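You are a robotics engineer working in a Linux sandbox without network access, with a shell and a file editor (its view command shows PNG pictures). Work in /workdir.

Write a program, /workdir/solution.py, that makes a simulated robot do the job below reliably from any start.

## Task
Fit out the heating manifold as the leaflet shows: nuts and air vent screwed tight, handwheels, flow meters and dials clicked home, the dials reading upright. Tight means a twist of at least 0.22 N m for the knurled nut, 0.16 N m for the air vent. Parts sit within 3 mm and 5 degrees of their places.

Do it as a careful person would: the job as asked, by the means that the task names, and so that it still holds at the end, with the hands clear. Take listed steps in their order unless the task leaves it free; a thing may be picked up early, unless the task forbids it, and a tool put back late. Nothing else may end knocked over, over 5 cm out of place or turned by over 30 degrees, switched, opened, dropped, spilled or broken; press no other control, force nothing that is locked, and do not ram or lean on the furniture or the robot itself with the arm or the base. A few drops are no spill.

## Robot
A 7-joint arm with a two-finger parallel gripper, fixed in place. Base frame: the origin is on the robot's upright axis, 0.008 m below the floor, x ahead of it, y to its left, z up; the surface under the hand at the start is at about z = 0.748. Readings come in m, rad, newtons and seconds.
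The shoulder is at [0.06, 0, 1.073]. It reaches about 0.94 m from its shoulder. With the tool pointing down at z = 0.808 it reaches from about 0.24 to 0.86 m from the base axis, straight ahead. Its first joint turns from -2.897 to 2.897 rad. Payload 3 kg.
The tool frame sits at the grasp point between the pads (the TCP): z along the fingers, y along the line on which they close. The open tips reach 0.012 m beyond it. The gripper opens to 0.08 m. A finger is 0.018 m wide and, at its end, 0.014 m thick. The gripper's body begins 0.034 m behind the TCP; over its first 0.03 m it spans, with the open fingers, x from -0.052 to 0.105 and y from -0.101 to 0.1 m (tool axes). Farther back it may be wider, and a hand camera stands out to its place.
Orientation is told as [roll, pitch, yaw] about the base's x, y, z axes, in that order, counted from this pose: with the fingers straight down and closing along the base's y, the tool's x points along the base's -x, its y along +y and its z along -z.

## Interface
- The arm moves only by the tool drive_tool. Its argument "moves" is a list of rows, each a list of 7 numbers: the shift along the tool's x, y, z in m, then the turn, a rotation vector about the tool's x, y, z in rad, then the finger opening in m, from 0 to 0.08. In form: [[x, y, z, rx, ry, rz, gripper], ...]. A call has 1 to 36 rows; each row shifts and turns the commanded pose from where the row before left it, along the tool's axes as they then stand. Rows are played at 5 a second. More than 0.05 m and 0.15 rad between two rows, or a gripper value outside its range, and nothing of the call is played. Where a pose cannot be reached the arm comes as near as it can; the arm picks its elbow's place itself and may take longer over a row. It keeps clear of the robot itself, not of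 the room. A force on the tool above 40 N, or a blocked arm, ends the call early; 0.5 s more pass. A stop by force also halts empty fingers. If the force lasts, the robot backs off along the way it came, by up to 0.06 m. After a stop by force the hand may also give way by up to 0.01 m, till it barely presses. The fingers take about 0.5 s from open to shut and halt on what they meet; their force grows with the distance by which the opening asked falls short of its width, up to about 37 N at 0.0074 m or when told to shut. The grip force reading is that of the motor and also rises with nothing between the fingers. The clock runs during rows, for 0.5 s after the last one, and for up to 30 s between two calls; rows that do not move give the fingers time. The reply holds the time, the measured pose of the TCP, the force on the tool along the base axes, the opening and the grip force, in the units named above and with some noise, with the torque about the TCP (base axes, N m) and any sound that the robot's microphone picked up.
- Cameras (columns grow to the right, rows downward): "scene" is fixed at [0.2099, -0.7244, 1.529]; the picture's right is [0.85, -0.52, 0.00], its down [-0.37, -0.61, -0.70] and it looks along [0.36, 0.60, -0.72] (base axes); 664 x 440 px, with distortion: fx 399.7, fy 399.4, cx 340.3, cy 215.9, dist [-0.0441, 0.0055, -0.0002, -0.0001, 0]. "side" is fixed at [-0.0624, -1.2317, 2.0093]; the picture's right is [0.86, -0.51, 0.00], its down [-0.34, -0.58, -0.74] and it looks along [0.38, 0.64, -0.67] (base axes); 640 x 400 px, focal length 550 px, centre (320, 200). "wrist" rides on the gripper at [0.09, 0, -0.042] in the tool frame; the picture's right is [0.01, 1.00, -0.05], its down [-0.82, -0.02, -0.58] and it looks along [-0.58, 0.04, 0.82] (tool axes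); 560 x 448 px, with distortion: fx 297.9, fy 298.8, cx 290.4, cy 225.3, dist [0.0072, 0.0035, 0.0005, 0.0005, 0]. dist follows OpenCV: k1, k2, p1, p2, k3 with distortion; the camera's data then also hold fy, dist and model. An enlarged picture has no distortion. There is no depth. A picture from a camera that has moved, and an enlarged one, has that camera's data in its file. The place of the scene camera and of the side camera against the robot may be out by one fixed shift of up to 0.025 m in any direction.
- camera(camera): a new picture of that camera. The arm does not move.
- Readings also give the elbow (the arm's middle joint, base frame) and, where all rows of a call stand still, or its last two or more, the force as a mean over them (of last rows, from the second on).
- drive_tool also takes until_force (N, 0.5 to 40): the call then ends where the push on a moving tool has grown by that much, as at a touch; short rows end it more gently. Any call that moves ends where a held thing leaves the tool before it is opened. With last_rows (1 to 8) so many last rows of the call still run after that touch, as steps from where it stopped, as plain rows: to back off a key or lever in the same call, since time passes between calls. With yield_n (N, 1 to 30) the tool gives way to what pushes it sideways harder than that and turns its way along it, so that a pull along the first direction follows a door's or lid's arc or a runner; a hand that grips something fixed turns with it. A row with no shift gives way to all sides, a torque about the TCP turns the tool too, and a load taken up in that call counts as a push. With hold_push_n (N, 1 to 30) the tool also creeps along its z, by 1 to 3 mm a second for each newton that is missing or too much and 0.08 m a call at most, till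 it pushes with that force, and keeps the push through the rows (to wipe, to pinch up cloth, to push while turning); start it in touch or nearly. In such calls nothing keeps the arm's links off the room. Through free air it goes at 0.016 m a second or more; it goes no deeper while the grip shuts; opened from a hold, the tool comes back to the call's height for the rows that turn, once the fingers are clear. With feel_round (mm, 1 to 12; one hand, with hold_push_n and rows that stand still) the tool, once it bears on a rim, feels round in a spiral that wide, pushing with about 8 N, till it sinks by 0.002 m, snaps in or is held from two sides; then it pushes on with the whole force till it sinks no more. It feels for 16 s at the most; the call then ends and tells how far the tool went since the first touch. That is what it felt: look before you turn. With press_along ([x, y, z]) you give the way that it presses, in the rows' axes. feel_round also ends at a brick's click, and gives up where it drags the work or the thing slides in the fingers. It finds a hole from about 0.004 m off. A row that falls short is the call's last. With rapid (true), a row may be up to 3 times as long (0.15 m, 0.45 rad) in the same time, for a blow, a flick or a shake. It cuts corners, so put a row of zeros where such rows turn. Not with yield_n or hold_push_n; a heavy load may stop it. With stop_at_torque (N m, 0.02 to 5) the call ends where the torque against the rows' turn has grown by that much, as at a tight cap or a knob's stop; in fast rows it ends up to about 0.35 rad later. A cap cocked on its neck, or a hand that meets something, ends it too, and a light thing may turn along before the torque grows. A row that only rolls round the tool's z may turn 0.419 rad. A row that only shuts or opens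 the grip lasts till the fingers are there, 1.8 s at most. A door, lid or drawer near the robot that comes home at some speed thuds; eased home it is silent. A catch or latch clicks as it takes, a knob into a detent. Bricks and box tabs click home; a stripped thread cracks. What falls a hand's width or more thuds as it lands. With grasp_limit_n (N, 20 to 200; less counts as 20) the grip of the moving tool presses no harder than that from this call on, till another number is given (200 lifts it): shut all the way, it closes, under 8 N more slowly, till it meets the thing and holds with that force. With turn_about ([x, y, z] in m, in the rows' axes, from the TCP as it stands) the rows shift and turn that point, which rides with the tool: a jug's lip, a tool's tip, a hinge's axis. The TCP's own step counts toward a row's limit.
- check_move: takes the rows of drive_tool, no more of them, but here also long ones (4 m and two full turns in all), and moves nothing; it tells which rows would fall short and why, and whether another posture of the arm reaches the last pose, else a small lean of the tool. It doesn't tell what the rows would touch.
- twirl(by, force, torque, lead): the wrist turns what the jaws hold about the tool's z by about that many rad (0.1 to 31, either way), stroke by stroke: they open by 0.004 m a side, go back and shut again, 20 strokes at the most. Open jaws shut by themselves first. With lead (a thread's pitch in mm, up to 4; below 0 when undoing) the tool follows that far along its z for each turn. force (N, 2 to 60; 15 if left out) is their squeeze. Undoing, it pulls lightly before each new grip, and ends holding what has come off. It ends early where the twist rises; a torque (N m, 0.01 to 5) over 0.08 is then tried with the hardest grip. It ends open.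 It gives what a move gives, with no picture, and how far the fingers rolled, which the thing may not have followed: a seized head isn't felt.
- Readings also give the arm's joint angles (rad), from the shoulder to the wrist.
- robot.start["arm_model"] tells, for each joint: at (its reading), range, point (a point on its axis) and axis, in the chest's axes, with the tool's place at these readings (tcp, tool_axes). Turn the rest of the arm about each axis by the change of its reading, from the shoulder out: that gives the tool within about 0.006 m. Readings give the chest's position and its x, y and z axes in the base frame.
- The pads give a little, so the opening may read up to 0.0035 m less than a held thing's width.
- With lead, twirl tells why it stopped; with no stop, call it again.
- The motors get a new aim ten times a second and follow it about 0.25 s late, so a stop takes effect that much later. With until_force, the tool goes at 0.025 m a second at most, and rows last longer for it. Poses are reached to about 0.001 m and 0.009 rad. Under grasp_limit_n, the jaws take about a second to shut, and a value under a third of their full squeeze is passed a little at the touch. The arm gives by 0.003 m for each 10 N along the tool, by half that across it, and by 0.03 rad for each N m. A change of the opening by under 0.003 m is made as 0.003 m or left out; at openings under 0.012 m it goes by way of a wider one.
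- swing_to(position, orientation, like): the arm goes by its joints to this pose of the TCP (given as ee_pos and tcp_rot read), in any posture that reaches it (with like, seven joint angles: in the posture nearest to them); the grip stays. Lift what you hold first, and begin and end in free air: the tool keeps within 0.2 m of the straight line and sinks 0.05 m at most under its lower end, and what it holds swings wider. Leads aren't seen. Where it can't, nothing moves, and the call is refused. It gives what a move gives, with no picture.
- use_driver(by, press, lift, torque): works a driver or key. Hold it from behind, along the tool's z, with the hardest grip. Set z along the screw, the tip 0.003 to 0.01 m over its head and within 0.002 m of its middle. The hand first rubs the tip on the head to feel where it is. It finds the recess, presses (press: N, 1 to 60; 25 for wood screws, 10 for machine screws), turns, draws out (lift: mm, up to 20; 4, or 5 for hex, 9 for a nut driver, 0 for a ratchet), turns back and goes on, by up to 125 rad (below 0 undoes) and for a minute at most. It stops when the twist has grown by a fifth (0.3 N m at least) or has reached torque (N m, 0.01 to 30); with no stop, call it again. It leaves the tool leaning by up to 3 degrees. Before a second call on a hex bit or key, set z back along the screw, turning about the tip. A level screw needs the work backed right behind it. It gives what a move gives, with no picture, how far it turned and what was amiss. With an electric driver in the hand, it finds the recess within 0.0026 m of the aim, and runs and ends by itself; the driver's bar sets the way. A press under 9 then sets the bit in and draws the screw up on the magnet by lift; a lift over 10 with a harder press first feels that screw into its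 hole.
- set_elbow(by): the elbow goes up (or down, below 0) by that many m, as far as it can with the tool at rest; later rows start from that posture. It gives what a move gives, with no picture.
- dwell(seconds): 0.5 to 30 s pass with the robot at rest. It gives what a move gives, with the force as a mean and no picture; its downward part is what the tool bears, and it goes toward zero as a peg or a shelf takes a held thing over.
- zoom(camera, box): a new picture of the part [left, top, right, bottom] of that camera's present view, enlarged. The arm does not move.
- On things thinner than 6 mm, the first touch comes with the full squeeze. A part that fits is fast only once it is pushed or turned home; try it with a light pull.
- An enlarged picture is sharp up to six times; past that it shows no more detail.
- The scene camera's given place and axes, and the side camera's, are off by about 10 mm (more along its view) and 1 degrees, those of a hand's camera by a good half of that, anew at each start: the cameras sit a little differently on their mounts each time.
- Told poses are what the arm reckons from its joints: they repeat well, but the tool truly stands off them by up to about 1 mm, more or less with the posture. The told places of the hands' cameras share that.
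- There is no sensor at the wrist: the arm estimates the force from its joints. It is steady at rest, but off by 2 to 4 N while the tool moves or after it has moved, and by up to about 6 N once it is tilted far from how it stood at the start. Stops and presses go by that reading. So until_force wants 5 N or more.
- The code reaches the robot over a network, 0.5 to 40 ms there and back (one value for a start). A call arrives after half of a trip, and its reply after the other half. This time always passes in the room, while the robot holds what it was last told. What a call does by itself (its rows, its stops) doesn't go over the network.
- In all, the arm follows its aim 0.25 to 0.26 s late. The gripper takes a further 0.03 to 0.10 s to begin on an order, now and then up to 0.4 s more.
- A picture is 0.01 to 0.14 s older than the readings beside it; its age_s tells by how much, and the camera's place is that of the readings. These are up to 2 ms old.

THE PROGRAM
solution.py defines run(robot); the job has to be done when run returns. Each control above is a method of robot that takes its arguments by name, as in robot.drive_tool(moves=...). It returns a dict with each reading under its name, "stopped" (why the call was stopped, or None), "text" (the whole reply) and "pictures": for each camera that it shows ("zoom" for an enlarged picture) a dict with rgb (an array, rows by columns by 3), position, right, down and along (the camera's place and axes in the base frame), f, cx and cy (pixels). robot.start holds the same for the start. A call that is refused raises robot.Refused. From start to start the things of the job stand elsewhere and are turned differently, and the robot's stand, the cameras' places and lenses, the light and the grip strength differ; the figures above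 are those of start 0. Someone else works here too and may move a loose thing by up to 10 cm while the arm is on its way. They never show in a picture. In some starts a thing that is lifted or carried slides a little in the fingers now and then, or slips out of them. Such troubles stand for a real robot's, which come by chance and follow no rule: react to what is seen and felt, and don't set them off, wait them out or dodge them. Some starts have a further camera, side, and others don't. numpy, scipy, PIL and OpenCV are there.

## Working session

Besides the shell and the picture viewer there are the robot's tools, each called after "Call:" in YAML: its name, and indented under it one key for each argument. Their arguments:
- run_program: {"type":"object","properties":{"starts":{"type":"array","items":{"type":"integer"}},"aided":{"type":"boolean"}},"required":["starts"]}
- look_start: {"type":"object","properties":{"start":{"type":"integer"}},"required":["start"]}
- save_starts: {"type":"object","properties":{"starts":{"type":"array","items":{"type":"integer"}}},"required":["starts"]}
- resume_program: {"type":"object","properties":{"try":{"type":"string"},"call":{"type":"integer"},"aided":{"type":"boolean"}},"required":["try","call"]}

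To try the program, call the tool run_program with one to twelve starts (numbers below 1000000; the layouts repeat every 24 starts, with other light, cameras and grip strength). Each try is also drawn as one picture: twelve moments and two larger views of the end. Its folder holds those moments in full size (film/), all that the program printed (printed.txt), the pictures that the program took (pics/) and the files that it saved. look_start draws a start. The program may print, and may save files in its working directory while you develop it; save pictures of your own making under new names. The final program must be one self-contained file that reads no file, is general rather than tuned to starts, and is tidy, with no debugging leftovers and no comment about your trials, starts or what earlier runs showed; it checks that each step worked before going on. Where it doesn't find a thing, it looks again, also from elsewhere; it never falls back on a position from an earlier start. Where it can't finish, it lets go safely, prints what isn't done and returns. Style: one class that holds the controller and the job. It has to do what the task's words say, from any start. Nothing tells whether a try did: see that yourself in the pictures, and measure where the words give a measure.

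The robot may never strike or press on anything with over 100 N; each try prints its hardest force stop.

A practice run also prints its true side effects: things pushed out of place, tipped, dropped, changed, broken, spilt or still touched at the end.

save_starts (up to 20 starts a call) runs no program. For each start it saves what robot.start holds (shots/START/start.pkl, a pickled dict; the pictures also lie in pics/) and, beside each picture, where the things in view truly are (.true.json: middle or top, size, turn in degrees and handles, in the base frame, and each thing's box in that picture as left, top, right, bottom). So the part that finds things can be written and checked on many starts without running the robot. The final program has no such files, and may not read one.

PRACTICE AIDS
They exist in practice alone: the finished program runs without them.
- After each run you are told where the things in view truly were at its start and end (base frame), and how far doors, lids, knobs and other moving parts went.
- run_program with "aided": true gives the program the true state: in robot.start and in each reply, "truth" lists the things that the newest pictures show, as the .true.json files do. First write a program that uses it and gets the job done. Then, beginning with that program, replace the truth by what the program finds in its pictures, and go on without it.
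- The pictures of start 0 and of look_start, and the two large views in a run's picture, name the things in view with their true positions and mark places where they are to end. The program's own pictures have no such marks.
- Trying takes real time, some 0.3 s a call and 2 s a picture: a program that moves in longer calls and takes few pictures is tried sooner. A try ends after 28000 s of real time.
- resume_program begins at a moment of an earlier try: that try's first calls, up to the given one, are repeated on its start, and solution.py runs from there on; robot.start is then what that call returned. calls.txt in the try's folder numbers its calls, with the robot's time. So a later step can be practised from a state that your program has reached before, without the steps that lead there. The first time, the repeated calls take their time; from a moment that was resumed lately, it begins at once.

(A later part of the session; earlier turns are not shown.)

Call:
run_program:
  starts: [24,49,26,27,28,29,30,31,32,33,34,35]
  aided: true

```text
start 24: the program ran to its end; ended at 737 s after 236 calls; force stops 0; side effects: none; picture: runs/022_start24/film.png
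truly, at the start (base frame, m): valve insert middle [0.727, 0.046, 0.77], turned -150.0 degrees; valve insert middle [0.79, 0.072, 0.77], turned 141.0 degrees; valve insert middle [0.605, 0.261, 0.77], turned 123.0 degrees; knurled nut middle [0.798, 0.294, 0.755], turned 23.0 degrees; knurled nut middle [0.504, 0.197, 0.755], turned 8.0 degrees; knurled nut middle [0.847, 0.111, 0.755], turned 170.0 degrees; blue handwheel middle [0.561, -0.478, 0.759], turned -93.0 degrees; green handwheel middle [0.578, -0.319, 0.759], turned -96.0 degrees; yellow handwheel middle [0.548, -0.397, 0.759], turned -95.0 degrees; flow meter middle [0.472, -0.283, 0.759], turned 150.0 degrees; flow meter middle [0.744, -0.178, 0.759], turned 139.0 degrees; flow meter middle [0.475, -0.503, 0.759], turned 11.0 degrees; pressure gauge middle [0.55, 0.108, 0.767], turned 68.0 degrees; dial thermometer middle [0.354, -0.475, 0.767], turned -15.0 degrees; air vent middle [0.486, -0.377, 0.764], turned -106.0 degrees
truly, at the end (base frame, m): valve insert middle [0.649, -0.165, 0.831], turned -156.0 degrees; valve insert middle [0.663, -0.046, 0.831], turned 144.0 degrees; valve insert middle [0.656, -0.106, 0.831], turned 128.0 degrees; knurled nut middle [0.655, -0.106, 0.823], turned -41.0 degrees; knurled nut middle [0.662, -0.046, 0.823], turned 2.0 degrees; knurled nut middle [0.437, 0.248, 0.764], turned -57.0 degrees; blue handwheel middle [0.561, -0.478, 0.759], turned -93.0 degrees; green handwheel middle [0.578, -0.319, 0.759], turned -96.0 degrees; yellow handwheel middle [0.548, -0.397, 0.759], turned -95.0 degrees; flow meter middle [0.472, -0.283, 0.759], turned 150.0 degrees; flow meter middle [0.744, -0.178, 0.759], turned 139.0 degrees; flow meter middle [0.475, -0.503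, 0.759], turned 11.0 degrees; pressure gauge middle [0.55, 0.108, 0.767], turned 68.0 degrees; dial thermometer middle [0.354, -0.475, 0.767], turned -15.0 degrees; air vent middle [0.486, -0.377, 0.764], turned -106.0 degrees; valve block middle [0.687, 0.196, 0.757], turned -110.0 degrees
trouble 161 the knurled nut is not where it was thought to be
trouble 186 the knurled nut is not where it was thought to be
trouble 209 the knurled nut is not where it was thought to be
trouble 235 the knurled nut is not where it was thought to be
Stopped because the knurled nut is not where it was thought to be. Not fitted: knurled nut, air vent, blue handwheel, green handwheel, yellow handwheel, flow meter, flow meter, flow meter, pressure gauge, thermometer.
|V|V|V|K|K+|Ks fitted 5 t 737 real 980 cpu 179 yaw -96.6

start 49: the program ran to its end; ended at 1171 s after 401 calls; force stops 0; side effects: none; picture: runs/022_start49/film.png
truly, at the start (base frame, m): valve insert middle [0.787, 0.322, 0.764], turned -65.0 degrees; valve insert middle [0.599, 0.378, 0.764], turned 126.0 degrees; valve insert middle [0.752, 0.378, 0.764], turned -39.0 degrees; knurled nut middle [0.773, 0.259, 0.75], turned 62.0 degrees; knurled nut middle [0.576, 0.551, 0.75], turned -128.0 degrees; knurled nut middle [0.489, 0.337, 0.75], turned -116.0 degrees; blue handwheel middle [0.492, -0.118, 0.753], turned -90.0 degrees; green handwheel middle [0.62, -0.113, 0.753], turned -105.0 degrees; yellow handwheel middle [0.587, -0.182, 0.753], turned -74.0 degrees; flow meter middle [0.882, -0.254, 0.753], turned 47.0 degrees; flow meter middle [0.809, 0.018, 0.753], turned -82.0 degrees; flow meter middle [0.886, -0.204, 0.753], turned -105.0 degrees; pressure gauge middle [0.773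, 0.138, 0.761], turned 21.0 degrees; dial thermometer middle [0.54, -0.266, 0.761], turned 102.0 degrees; air vent middle [0.461, -0.246, 0.758], turned -92.0 degrees
truly, at the end (base frame, m): valve insert middle [0.668, 0.141, 0.821], turned -54.0 degrees; valve insert middle [0.674, 0.085, 0.821], turned -117.0 degrees; valve insert middle [0.661, 0.197, 0.821], turned -33.0 degrees; knurled nut middle [0.668, 0.141, 0.813], turned 37.0 degrees; knurled nut middle [0.674, 0.085, 0.813], turned -103.0 degrees; knurled nut middle [0.661, 0.197, 0.813], turned -103.0 degrees; blue handwheel middle [0.661, 0.197, 0.842], turned -152.0 degrees; green handwheel middle [0.668, 0.141, 0.842], turned -83.0 degrees; yellow handwheel middle [0.674, 0.085, 0.842], turned 84.0 degrees; flow meter middle [0.6, 0.076, 0.826], turned -169.0 degrees; flow meter middle [0.587, 0.188, 0.826], turned 132.0 degrees; flow meter middle [0.593, 0.132, 0.826], turned -84.0 degrees; pressure gauge middle [0.655, 0.255, 0.818], turned -84.0 degrees; dial thermometer middle [0.58, 0.246, 0.818], turned -84.0 degrees; air vent middle [0.681, 0.027, 0.825], turned 146.0 degrees; valve block middle [0.67, 0.51, 0.766], turned -78.0 degrees
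survey 182 2 {'pre': 1}
|Vf|Vf|Vf|K|K|K|A(slip 161)s|B|Gf|Yf|F|Fsf|Fs|P|T fitted 15 t 1171 real 1330 cpu 102 yaw -83.4

start 26: the program ran to its end; ended at 1136 s after 387 calls; force stops 0; side effects: none; picture: runs/022_start26/film.png
truly, at the start (base frame, m): valve insert middle [0.646, 0.242, 0.761], turned -124.0 degrees; valve insert middle [0.831, 0.191, 0.761], turned 76.0 degrees; valve insert middle [0.839, 0.281, 0.761], turned 36.0 degrees; knurled nut middle [0.629, -0.188, 0.744], turned 9.0 degrees; knurled nut middle [0.511, 0.086, 0.744], turned 93.0 degrees; knurled nut middle [0.628, 0.391, 0.744], turned -176.0 degrees; blue handwheel middle [0.765, 0.141, 0.748], turned -59.0 degrees; green handwheel middle [0.639, -0.26, 0.748], turned -90.0 degrees; yellow handwheel middle [0.656, -0.348, 0.748], turned -66.0 degrees; flow meter middle [0.849, -0.35, 0.749], turned -36.0 degrees; flow meter middle [0.57, -0.334, 0.749], turned -153.0 degrees; flow meter middle [0.536, -0.443, 0.749], turned 1.0 degrees; pressure gauge middle [0.562, 0.289, 0.757], turned -63.0 degrees; dial thermometer middle [0.863, -0.239, 0.757], turned -174.0 degrees; air vent middle [0.506, -0.229, 0.753], turned -106.0 degrees; meter block middle [0.751, -0.297, 0.746], turned -93.0 degrees
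truly, at the end (base frame, m): valve insert middle [0.712, -0.02, 0.824], turned 131.0 degrees; valve insert middle [0.704, 0.107, 0.824], turned 93.0 degrees; valve insert middle [0.708, 0.044, 0.824], turned 54.0 degrees; knurled nut middle [0.711, -0.02, 0.816], turned -35.0 degrees; knurled nut middle [0.707, 0.043, 0.816], turned 94.0 degrees; knurled nut middle [0.703, 0.107, 0.816], turned -166.0 degrees; blue handwheel middle [0.703, 0.107, 0.849], turned 116.0 degrees; green handwheel middle [0.707, 0.043, 0.849], turned -113.0 degrees; yellow handwheel middle [0.711, -0.02, 0.849], turned -56.0 degrees; flow meter middle [0.627, -0.025, 0.83], turned 170.0 degrees; flow meter middle [0.623, 0.038, 0.83], turned -38.0 degrees; flow meter middle [0.619, 0.101, 0.83], turned 132.0 degrees; pressure gauge middle [0.699, 0.172, 0.821], turned -87.0 degrees; dial thermometer middle [0.615, 0.167, 0.821], turned -86.0 degrees; air vent middle [0.715, -0.085, 0.829], turned -155.0 degrees; valve block middle [0.737, 0.385, 0.746], turned -77.0 degrees
REFUSED swing_to it found no way there; nothing moved
|V|Vf|V|K|K|K|As|Bs|G|Y|Ff|Ff|Fss|P|T fitted 15 t 1136 real 1268 cpu 90 yaw -86.2

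start 27: the program ran to its end; ended at 2011 s after 699 calls; force stops 0; side effects: none; picture: runs/022_start27/film.png
truly, at the start (base frame, m): valve insert middle [0.337, 0.813, 0.768], turned -133.0 degrees; valve insert middle [0.277, 0.443, 0.768], turned 141.0 degrees; valve insert middle [0.512, 0.653, 0.768], turned -135.0 degrees; knurled nut middle [0.599, 0.567, 0.752], turned 74.0 degrees; knurled nut middle [0.721, 0.199, 0.752], turned -39.0 degrees; knurled nut middle [0.192, 0.574, 0.752], turned 4.0 degrees; blue handwheel middle [0.177, 0.702, 0.756], turned -50.0 degrees; green handwheel middle [0.722, 0.115, 0.756], turned -14.0 degrees; yellow handwheel middle [0.687, 0.259, 0.756], turned -45.0 degrees; flow meter middle [0.72, 0.457, 0.756], turned 34.0 degrees; flow meter middle [0.901, 0.086, 0.756], turned -7.0 degrees; flow meter middle [0.773, -0.025, 0.756], turned -42.0 degrees; pressure gauge middle [0.468, 0.763, 0.765], turned -168.0 degrees; dial thermometer middle [0.455, 0.344, 0.765], turned -11.0 degrees; air vent middle [0.644, 0.187, 0.761], turned 31.0 degrees
truly, at the end (base frame, m): valve insert middle [0.622, 0.402, 0.831], turned -41.0 degrees; valve insert middle [0.535, 0.49, 0.831], turned 146.0 degrees; valve insert middle [0.578, 0.445, 0.831], turned -122.0 degrees; knurled nut middle [0.578, 0.446, 0.823], turned 22.0 degrees; knurled nut middle [0.622, 0.402, 0.823], turned -142.0 degrees; knurled nut middle [0.534, 0.489, 0.823], turned 130.0 degrees; blue handwheel middle [0.534, 0.489, 0.855], turned -34.0 degrees; green handwheel middle [0.578, 0.446, 0.855], turned -49.0 degrees; yellow handwheel middle [0.622, 0.402, 0.855], turned -169.0 degrees; flow meter middle [0.476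, 0.431, 0.836], turned 154.0 degrees; flow meter middle [0.564, 0.343, 0.836], turned -40.0 degrees; flow meter middle [0.52, 0.387, 0.836], turned -139.0 degrees; pressure gauge middle [0.489, 0.535, 0.828], turned -45.0 degrees; dial thermometer middle [0.43, 0.476, 0.828], turned -45.0 degrees; air vent middle [0.668, 0.356, 0.835], turned 170.0 degrees; valve block middle [0.324, 0.693, 0.754], turned -64.0 degrees
trouble 200 no knurled nut was found that the fingers can get at
trouble 268 no knurled nut was found that the fingers can get at
trouble 307 no knurled nut was found that the fingers can get at
trouble 346 no knurled nut was found that the fingers can get at
|V|Vf|V|K+|K(slip 122)s+|Ks(slip 230)s+|As|B|G|Yss|F|F|Fs(slip 591)f|Psf|T fitted 15 t 2011 real 2187 cpu 326 yaw -44.9

start 28: the program ran to its end; ended at 1057 s after 373 calls; force stops 2, the hardest at 40 N; side effects: none; picture: runs/022_start28/film.png
truly, at the start (base frame, m): valve insert middle [0.836, 0.417, 0.756], turned -88.0 degrees; valve insert middle [0.736, 0.138, 0.756], turned 135.0 degrees; valve insert middle [0.581, 0.413, 0.756], turned -106.0 degrees; knurled nut middle [0.488, 0.004, 0.741], turned 179.0 degrees; knurled nut middle [0.473, -0.073, 0.741], turned -3.0 degrees; knurled nut middle [0.731, 0.247, 0.741], turned -53.0 degrees; blue handwheel middle [0.609, -0.162, 0.745], turned -97.0 degrees; green handwheel middle [0.57, -0.217, 0.745], turned -101.0 degrees; yellow handwheel middle [0.587, 0.356, 0.745], turned -110.0 degrees; flow meter middle [0.836, -0.255, 0.745], turned -91.0 degrees; flow meter middle [0.512, -0.14, 0.745], turned -114.0 degrees; flow meter middle [0.745, -0.052, 0.745], turned 99.0 degrees; pressure gauge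 middle [0.502, 0.161, 0.753], turned -50.0 degrees; dial thermometer middle [0.44, -0.283, 0.753], turned -4.0 degrees; air vent middle [0.425, -0.169, 0.749], turned -140.0 degrees; valve block middle [0.692, 0.46, 0.743], turned -116.0 degrees
truly, at the end (base frame, m): valve insert middle [0.661, 0.052, 0.814], turned 44.0 degrees; valve insert middle [0.663, 0.11, 0.814], turned -62.0 degrees; valve insert middle [0.664, 0.168, 0.814], turned -100.0 degrees; knurled nut middle [0.664, 0.168, 0.807], turned -31.0 degrees; knurled nut middle [0.663, 0.11, 0.807], turned 115.0 degrees; knurled nut middle [0.661, 0.052, 0.807], turned 86.0 degrees; blue handwheel middle [0.664, 0.168, 0.837], turned -103.0 degrees; green handwheel middle [0.663, 0.11, 0.837], turned -147.0 degrees; yellow handwheel middle [0.661, 0.052, 0.837], turned -99.0 degrees; flow meter middle [0.584, 0.054, 0.82], turned -111.0 degrees; flow meter middle [0.587, 0.17, 0.82], turned 150.0 degrees; flow meter middle [0.585, 0.112, 0.82], turned -71.0 degrees; pressure gauge middle [0.666, 0.228, 0.812], turned -91.0 degrees; dial thermometer middle [0.588, 0.23, 0.812], turned -91.0 degrees; air vent middle [0.66, -0.008, 0.819], turned -151.0 degrees; valve block middle [0.692, 0.46, 0.743], turned -116.0 degrees
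REFUSED swing_to it found no way there; nothing moved
|V|V|V|K|K|Ks|As|B|Gf|Yf|F|Fs|Fsf|P|T fitted 15 t 1057 real 1257 cpu 82 yaw -91.3

start 29: the program ran to its end; ended at 1202 s after 398 calls; force stops 0; side effects: none; picture: runs/022_start29/film.png
truly, at the start (base frame, m): valve insert middle [0.612, 0.554, 0.77], turned -56.0 degrees; valve insert middle [0.803, 0.136, 0.77], turned 119.0 degrees; valve insert middle [0.525, 0.519, 0.77], turned -139.0 degrees; knurled nut middle [0.574, 0.45, 0.754], turned 59.0 degrees; knurled nut middle [0.761, 0.292, 0.754], turned -74.0 degrees; knurled nut middle [0.439, 0.309, 0.754], turned 49.0 degrees; blue handwheel middle [0.622, -0.148, 0.757], turned -100.0 degrees; green handwheel middle [0.531, -0.141, 0.757], turned -63.0 degrees; yellow handwheel middle [0.554, -0.211, 0.757], turned -102.0 degrees; flow meter middle [0.702, -0.232, 0.758], turned 42.0 degrees; flow meter middle [0.61, -0.342, 0.758], turned 87.0 degrees; flow meter middle [0.87, -0.096, 0.758], turned -107.0 degrees; pressure gauge middle [0.502, 0.234, 0.766], turned -91.0 degrees; dial thermometer middle [0.467, -0.065, 0.766], turned -123.0 degrees; air vent middle [0.87, -0.303, 0.763], turned -14.0 degrees; valve block middle [0.653, 0.412, 0.755], turned -119.0 degrees
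truly, at the end (base frame, m): valve insert middle [0.683, 0.098, 0.832], turned -30.0 degrees; valve insert middle [0.689, 0.036, 0.832], turned 135.0 degrees; valve insert middle [0.676, 0.159, 0.832], turned -136.0 degrees; knurled nut middle [0.683, 0.098, 0.824], turned 67.0 degrees; knurled nut middle [0.689, 0.036, 0.824], turned 16.0 degrees; knurled nut middle [0.676, 0.16, 0.824], turned 123.0 degrees; blue handwheel middle [0.676, 0.16, 0.856], turned 153.0 degrees; green handwheel middle [0.683, 0.098, 0.856], turned -97.0 degrees; yellow handwheel middle [0.689, 0.036, 0.856], turned -92.0 degrees; flow meter middle [0.6, 0.089, 0.838], turned -103.0 degrees; flow meter middle [0.594, 0.151, 0.838], turned 159.0 degrees; flow meter middle [0.606, 0.028, 0.838], turned -79.0 degrees; pressure gauge middle [0.67, 0.223, 0.829], turned -84.0 degrees; dial thermometer middle [0.587, 0.215, 0.829], turned -85.0 degrees; air vent middle [0.695, -0.028, 0.837], turned 84.0 degrees; valve block middle [0.653, 0.412, 0.755], turned -119.0 degrees
|Vf|Vf|Vf|K|K|K|As|Bf|G|Y|Ff|F|Fs|Pss|T fitted 15 t 1202 real 1417 cpu 113 yaw -84.1

start 30: the program ran to its end; ended at 1253 s after 457 calls; force stops 0; side effects: none; picture: runs/022_start30/film.png
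truly, at the start (base frame, m): valve insert middle [0.813, 0.238, 0.772], turned 93.0 degrees; valve insert middle [0.669, 0.349, 0.772], turned -107.0 degrees; valve insert middle [0.609, 0.413, 0.772], turned -165.0 degrees; knurled nut middle [0.816, 0.343, 0.757], turned 2.0 degrees; knurled nut middle [0.519, 0.168, 0.757], turned -41.0 degrees; knurled nut middle [0.693, -0.162, 0.757], turned -43.0 degrees; blue handwheel middle [0.531, 0.307, 0.76], turned -69.0 degrees; green handwheel middle [0.7, -0.112, 0.76], turned -81.0 degrees; yellow handwheel middle [0.713, -0.281, 0.76], turned -53.0 degrees; flow meter middle [0.611, -0.333, 0.761], turned 29.0 degrees; flow meter middle [0.682, -0.344, 0.761], turned -74.0 degrees; flow meter middle [0.622, -0.184, 0.761], turned -50.0 degrees; pressure gauge middle [0.827, 0.439, 0.769], turned 130.0 degrees; dial thermometer middle [0.645, -0.411, 0.769], turned -146.0 degrees; air vent middle [0.864, -0.321, 0.765], turned -73.0 degrees
truly, at the end (base frame, m): valve insert middle [0.747, 0.038, 0.83], turned 108.0 degrees; valve insert middle [0.743, 0.096, 0.83], turned -56.0 degrees; valve insert middle [0.739, 0.154, 0.83], turned -170.0 degrees; knurled nut middle [0.747, 0.038, 0.823], turned -70.0 degrees; knurled nut middle [0.739, 0.154, 0.823], turned 57.0 degrees; knurled nut middle [0.743, 0.096, 0.823], turned 86.0 degrees; blue handwheel middle [0.739, 0.154, 0.853], turned -7.0 degrees; green handwheel middle [0.743, 0.096, 0.853], turned 29.0 degrees; yellow handwheel middle [0.747, 0.038, 0.853], turned -133.0 degrees; flow meter middle [0.665, 0.091, 0.836], turned -105.0 degrees; flow meter middle [0.669, 0.033, 0.836], turned -92.0 degrees; flow meter middle [0.661, 0.149, 0.836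], turned 132.0 degrees; pressure gauge middle [0.735, 0.214, 0.828], turned -86.0 degrees; dial thermometer middle [0.658, 0.209, 0.828], turned -86.0 degrees; air vent middle [0.751, -0.022, 0.835], turned 177.0 degrees; valve block middle [0.729, 0.366, 0.758], turned -70.0 degrees
REFUSED swing_to it found no way there; nothing moved
REFUSED swing_to it found no way there; nothing moved
|V|V|V(slip 81)|K|K|Ks|As(slip 214)s|B|Gs|Y|F|F|F|Ps|T fitted 15 t 1253 real 1508 cpu 186 yaw -86.3

start 31: the program ran to its end; ended at 1162 s after 377 calls; force stops 0; side effects: none; picture: runs/022_start31/film.png
truly, at the start (base frame, m): valve insert middle [0.715, 0.433, 0.758], turned -28.0 degrees; valve insert middle [0.344, 0.417, 0.758], turned -123.0 degrees; valve insert middle [0.402, 0.424, 0.758], turned -129.0 degrees; knurled nut middle [0.407, 0.362, 0.743], turned -3.0 degrees; knurled nut middle [0.748, 0.333, 0.743], turned -160.0 degrees; knurled nut middle [0.439, -0.105, 0.743], turned 132.0 degrees; blue handwheel middle [0.499, 0.523, 0.746], turned -88.0 degrees; green handwheel middle [0.487, -0.045, 0.746], turned -45.0 degrees; yellow handwheel middle [0.547, -0.101, 0.746], turned -86.0 degrees; flow meter middle [0.481, -0.272, 0.747], turned -74.0 degrees; flow meter middle [0.758, 0.003, 0.747], turned 105.0 degrees; flow meter middle [0.781, -0.103, 0.747], turned -43.0 degrees; pressure gauge middle [0.749, 0.259, 0.755], turned -92.0 degrees; dial thermometer middle [0.724, 0.135, 0.755], turned 95.0 degrees; air vent middle [0.759, -0.304, 0.751], turned 106.0 degrees
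truly, at the end (base frame, m): valve insert middle [0.631, 0.106, 0.817], turned -2.0 degrees; valve insert middle [0.626, 0.164, 0.817], turned -106.0 degrees; valve insert middle [0.621, 0.223, 0.817], turned -124.0 degrees; knurled nut middle [0.621, 0.223, 0.81], turned -140.0 degrees; knurled nut middle [0.631, 0.106, 0.81], turned 55.0 degrees; knurled nut middle [0.626, 0.164, 0.81], turned -72.0 degrees; blue handwheel middle [0.621, 0.223, 0.84], turned -40.0 degrees; green handwheel middle [0.626, 0.164, 0.84], turned -102.0 degrees; yellow handwheel middle [0.631, 0.106, 0.84], turned -65.0 degrees; flow meter middle [0.542, 0.216, 0.822], turned 163.0 degrees; flow meter middle [0.552, 0.099, 0.822], turned -149.0 degrees; flow meter middle [0.547, 0.158, 0.822], turned -104.0 degrees; pressure gauge middle [0.615, 0.284, 0.814], turned -86.0 degrees; dial thermometer middle [0.537, 0.277, 0.814], turned -85.0 degrees; air vent middle [0.636, 0.045, 0.822], turned -69.0 degrees; valve block middle [0.602, 0.523, 0.744], turned -60.0 degrees
|V|V|Vf|K|K|K|As|B|G|Y|Ff|Fs|Fs(slip 294)f|P|Tf fitted 15 t 1162 real 1382 cpu 104 yaw -85.2

start 32: the program ran to its end; ended at 1341 s after 435 calls; force stops 0; side effects: none; picture: runs/022_start32/film.png
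truly, at the start (base frame, m): valve insert middle [0.619, -0.129, 0.767], turned 115.0 degrees; valve insert middle [0.683, 0.055, 0.767], turned -70.0 degrees; valve insert middle [0.84, -0.271, 0.767], turned -72.0 degrees; knurled nut middle [0.884, -0.037, 0.752], turned -41.0 degrees; knurled nut middle [0.767, -0.338, 0.752], turned -29.0 degrees; knurled nut middle [0.671, -0.116, 0.752], turned -153.0 degrees; blue handwheel middle [0.168, -0.558, 0.756], turned -136.0 degrees; green handwheel middle [0.277, -0.573, 0.756], turned -109.0 degrees; yellow handwheel middle [0.323, -0.563, 0.756], turned -132.0 degrees; flow meter middle [0.15, -0.709, 0.756], turned 1.0 degrees; flow meter middle [0.243, -0.523, 0.756], turned 90.0 degrees; flow meter middle [0.224, -0.743, 0.756], turned 15.0 degrees; pressure gauge middle [0.545, -0.49, 0.764], turned 94.0 degrees; dial thermometer middle [0.124, -0.589, 0.764], turned 77.0 degrees; air vent middle [0.06, -0.658, 0.76], turned 136.0 degrees
truly, at the end (base frame, m): valve insert middle [0.566, -0.38, 0.823], turned 131.0 degrees; valve insert middle [0.525, -0.419, 0.823], turned -77.0 degrees; valve insert middle [0.485, -0.457, 0.823], turned -90.0 degrees; knurled nut middle [0.485, -0.457, 0.816], turned 15.0 degrees; knurled nut middle [0.526, -0.419, 0.816], turned -109.0 degrees; knurled nut middle [0.566, -0.38, 0.816], turned 128.0 degrees; blue handwheel middle [0.566, -0.38, 0.845], turned -85.0 degrees; green handwheel middle [0.526, -0.419, 0.845], turned -166.0 degrees; yellow handwheel middle [0.485, -0.457, 0.845], turned 58.0 degrees; flow meter middle [0.515, -0.326, 0.828], turned 128.0 degrees; flow meter middle [0.474, -0.364, 0.828], turned -179.0 degrees; flow meter middle [0.433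, -0.403, 0.828], turned -144.0 degrees; pressure gauge middle [0.609, -0.34, 0.821], turned -136.0 degrees; dial thermometer middle [0.557, -0.286, 0.821], turned -135.0 degrees; air vent middle [0.443, -0.497, 0.828], turned 124.0 degrees; valve block middle [0.814, -0.203, 0.754], turned 176.0 degrees
trouble 96 the fingers did not close on the knurled nut
|V|V|V|K+|K+|Ks+|As|Bf|G|Ys|F|Ff|F|P|Tf fitted 15 t 1341 real 1585 cpu 120 yaw -136.7

start 33: the program ran to its end; ended at 1156 s after 382 calls; force stops 0; side effects: none; picture: runs/022_start33/film.png
truly, at the start (base frame, m): valve insert middle [0.557, 0.21, 0.77], turned -68.0 degrees; valve insert middle [0.668, 0.261, 0.77], turned -30.0 degrees; valve insert middle [0.821, -0.009, 0.77], turned 90.0 degrees; knurled nut middle [0.493, -0.208, 0.756], turned -164.0 degrees; knurled nut middle [0.483, 0.104, 0.756], turned -51.0 degrees; knurled nut middle [0.604, 0.175, 0.756], turned -102.0 degrees; blue handwheel middle [0.606, -0.486, 0.759], turned -57.0 degrees; green handwheel middle [0.482, -0.354, 0.759], turned -79.0 degrees; yellow handwheel middle [0.55, -0.335, 0.759], turned -96.0 degrees; flow meter middle [0.766, -0.257, 0.759], turned 111.0 degrees; flow meter middle [0.809, -0.126, 0.759], turned 81.0 degrees; flow meter middle [0.778, -0.206, 0.759], turned -43.0 degrees; pressure gauge middle [0.736, 0.069, 0.767], turned -10.0 degrees; dial thermometer middle [0.414, -0.329, 0.767], turned -106.0 degrees; air vent middle [0.637, -0.628, 0.763], turned -85.0 degrees
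truly, at the end (base frame, m): valve insert middle [0.687, -0.081, 0.826], turned -63.0 degrees; valve insert middle [0.682, -0.137, 0.826], turned -35.0 degrees; valve insert middle [0.676, -0.192, 0.826], turned 95.0 degrees; knurled nut middle [0.681, -0.137, 0.818], turned 58.0 degrees; knurled nut middle [0.676, -0.192, 0.818], turned -89.0 degrees; knurled nut middle [0.687, -0.082, 0.818], turned 144.0 degrees; blue handwheel middle [0.687, -0.082, 0.847], turned 5.0 degrees; green handwheel middle [0.681, -0.137, 0.847], turned -45.0 degrees; yellow handwheel middle [0.676, -0.192, 0.847], turned -164.0 degrees; flow meter middle [0.614, -0.074, 0.83], turned 125.0 degrees; flow meter middle [0.608, -0.129, 0.83], turned -157.0 degrees; flow meter middle [0.602, -0.184, 0.83], turned -157.0 degrees; pressure gauge middle [0.693, -0.024, 0.823], turned -97.0 degrees; dial thermometer middle [0.62, -0.017, 0.823], turned -96.0 degrees; air vent middle [0.67, -0.249, 0.83], turned -174.0 degrees; valve block middle [0.791, 0.192, 0.757], turned -134.0 degrees
|V|V|V|K|K|K+|As|B|G|Y|Fs|Fs|Fs|P|Tf fitted 15 t 1156 real 1313 cpu 89 yaw -96.1

start 34: the program ran to its end; ended at 1333 s after 478 calls; force stops 0; side effects: none; picture: runs/022_start34/film.png
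truly, at the start (base frame, m): valve insert middle [0.493, 0.03, 0.759], turned 2.0 degrees; valve insert middle [0.519, 0.288, 0.759], turned -112.0 degrees; valve insert middle [0.551, 0.376, 0.759], turned 145.0 degrees; knurled nut middle [0.824, 0.324, 0.743], turned -134.0 degrees; knurled nut middle [0.433, 0.118, 0.743], turned -80.0 degrees; knurled nut middle [0.802, 0.134, 0.743], turned -167.0 degrees; blue handwheel middle [0.59, -0.476, 0.747], turned -98.0 degrees; green handwheel middle [0.577, -0.371, 0.747], turned -103.0 degrees; yellow handwheel middle [0.599, -0.287, 0.747], turned -128.0 degrees; flow meter middle [0.504, -0.244, 0.747], turned 128.0 degrees; flow meter middle [0.683, -0.563, 0.747], turned 151.0 degrees; flow meter middle [0.764, -0.227, 0.747], turned 43.0 degrees; pressure gauge middle [0.868, 0.218, 0.756], turned 171.0 degrees; dial thermometer middle [0.784, -0.075, 0.756], turned 169.0 degrees; air vent middle [0.516, -0.337, 0.752], turned -104.0 degrees
truly, at the end (base frame, m): valve insert middle [0.677, -0.152, 0.819], turned 7.0 degrees; valve insert middle [0.688, -0.034, 0.819], turned -107.0 degrees; valve insert middle [0.682, -0.093, 0.819], turned 150.0 degrees; knurled nut middle [0.677, -0.153, 0.811], turned 155.0 degrees; knurled nut middle [0.682, -0.093, 0.811], turned 154.0 degrees; knurled nut middle [0.687, -0.034, 0.811], turned -113.0 degrees; blue handwheel middle [0.687, -0.034, 0.842], turned -14.0 degrees; green handwheel middle [0.682, -0.093, 0.842], turned -171.0 degrees; yellow handwheel middle [0.677, -0.153, 0.842], turned -95.0 degrees; flow meter middle [0.603, -0.086, 0.824], turned -44.0 degrees; flow meter middle [0.608, -0.027, 0.824], turned -110.0 degrees; flow meter middle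 [0.598, -0.146, 0.824], turned 167.0 degrees; pressure gauge middle [0.693, 0.027, 0.816], turned -95.0 degrees; dial thermometer middle [0.614, 0.034, 0.816], turned -95.0 degrees; air vent middle [0.671, -0.214, 0.823], turned 76.0 degrees; valve block middle [0.715, 0.258, 0.745], turned -70.0 degrees
trouble 96 the fingers did not close on the knurled nut
REFUSED swing_to it found no way there; nothing moved
survey 369 2 {'pre': -1, 'the': 1}
|V|V|V|K|K|Ks|As|B|G|Ys|Ff|F|Fs(slip 350)|Ps|Tsf fitted 15 t 1333 real 1575 cpu 184 yaw -95.1

start 35: the program ran to its end; ended at 398 s after 130 calls; force stops 1, the hardest at 40 N; side effects: none; picture: runs/022_start35/film.png
truly, at the start (base frame, m): valve insert middle [0.335, 0.834, 0.76], turned -82.0 degrees; valve insert middle [0.364, 0.772, 0.76], turned 140.0 degrees; valve insert middle [0.42, 0.324, 0.76], turned 55.0 degrees; knurled nut middle [0.603, 0.531, 0.745], turned 107.0 degrees; knurled nut middle [0.259, 0.53, 0.745], turned 162.0 degrees; knurled nut middle [0.343, 0.601, 0.745], turned -22.0 degrees; blue handwheel middle [0.771, 0.158, 0.748], turned -68.0 degrees; green handwheel middle [0.648, 0.284, 0.748], turned -77.0 degrees; yellow handwheel middle [0.698, 0.22, 0.748], turned -45.0 degrees; flow meter middle [0.549, 0.15, 0.749], turned -86.0 degrees; flow meter middle [0.62, 0.191, 0.749], turned -137.0 degrees; flow meter middle [0.757, 0.258, 0.748], turned 147.0 degrees; pressure gauge middle [0.138, 0.562, 0.757], turned 87.0 degrees; dial thermometer middle [0.644, 0.096, 0.757], turned 42.0 degrees; air vent middle [0.881, 0.109, 0.753], turned 49.0 degrees
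truly, at the end (base frame, m): valve insert middle [0.601, 0.43, 0.819], turned 10.0 degrees; valve insert middle [0.558, 0.47, 0.819], turned 125.0 degrees; valve insert middle [0.515, 0.51, 0.819], turned 61.0 degrees; knurled nut middle [0.603, 0.531, 0.745], turned 107.0 degrees; knurled nut middle [0.558, 0.47, 0.816], turned -142.0 degrees; knurled nut middle [0.515, 0.51, 0.812], turned -23.0 degrees; blue handwheel middle [0.771, 0.158, 0.748], turned -68.0 degrees; green handwheel middle [0.648, 0.284, 0.748], turned -77.0 degrees; yellow handwheel middle [0.698, 0.22, 0.748], turned -45.0 degrees; flow meter middle [0.549, 0.15, 0.749], turned -86.0 degrees; flow meter middle [0.62, 0.191, 0.749], turned -137.0 degrees; flow meter middle [0.757, 0.258, 0.748], turned 147.0 degrees; pressure gauge middle [0.138, 0.562, 0.757], turned 87.0 degrees; dial thermometer middle [0.644, 0.096, 0.757], turned 42.0 degrees; air vent middle [0.881, 0.109, 0.753], turned 49.0 degrees; leaflet middle [0.746, 0.615, 0.861], turned -39.0 degrees
REFUSED swing_to it found no way there; nothing moved
REFUSED swing_to it found no way there; nothing moved
Stopped because the knurled nut did not screw down tight. Not fitted: knurled nut, knurled nut, air vent, blue handwheel, green handwheel, yellow handwheel, flow meter, flow meter, flow meter, pressure gauge, thermometer.
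|V|Vf|V|K|K fitted 4 t 398 real 651 cpu 78 yaw -42.7
```

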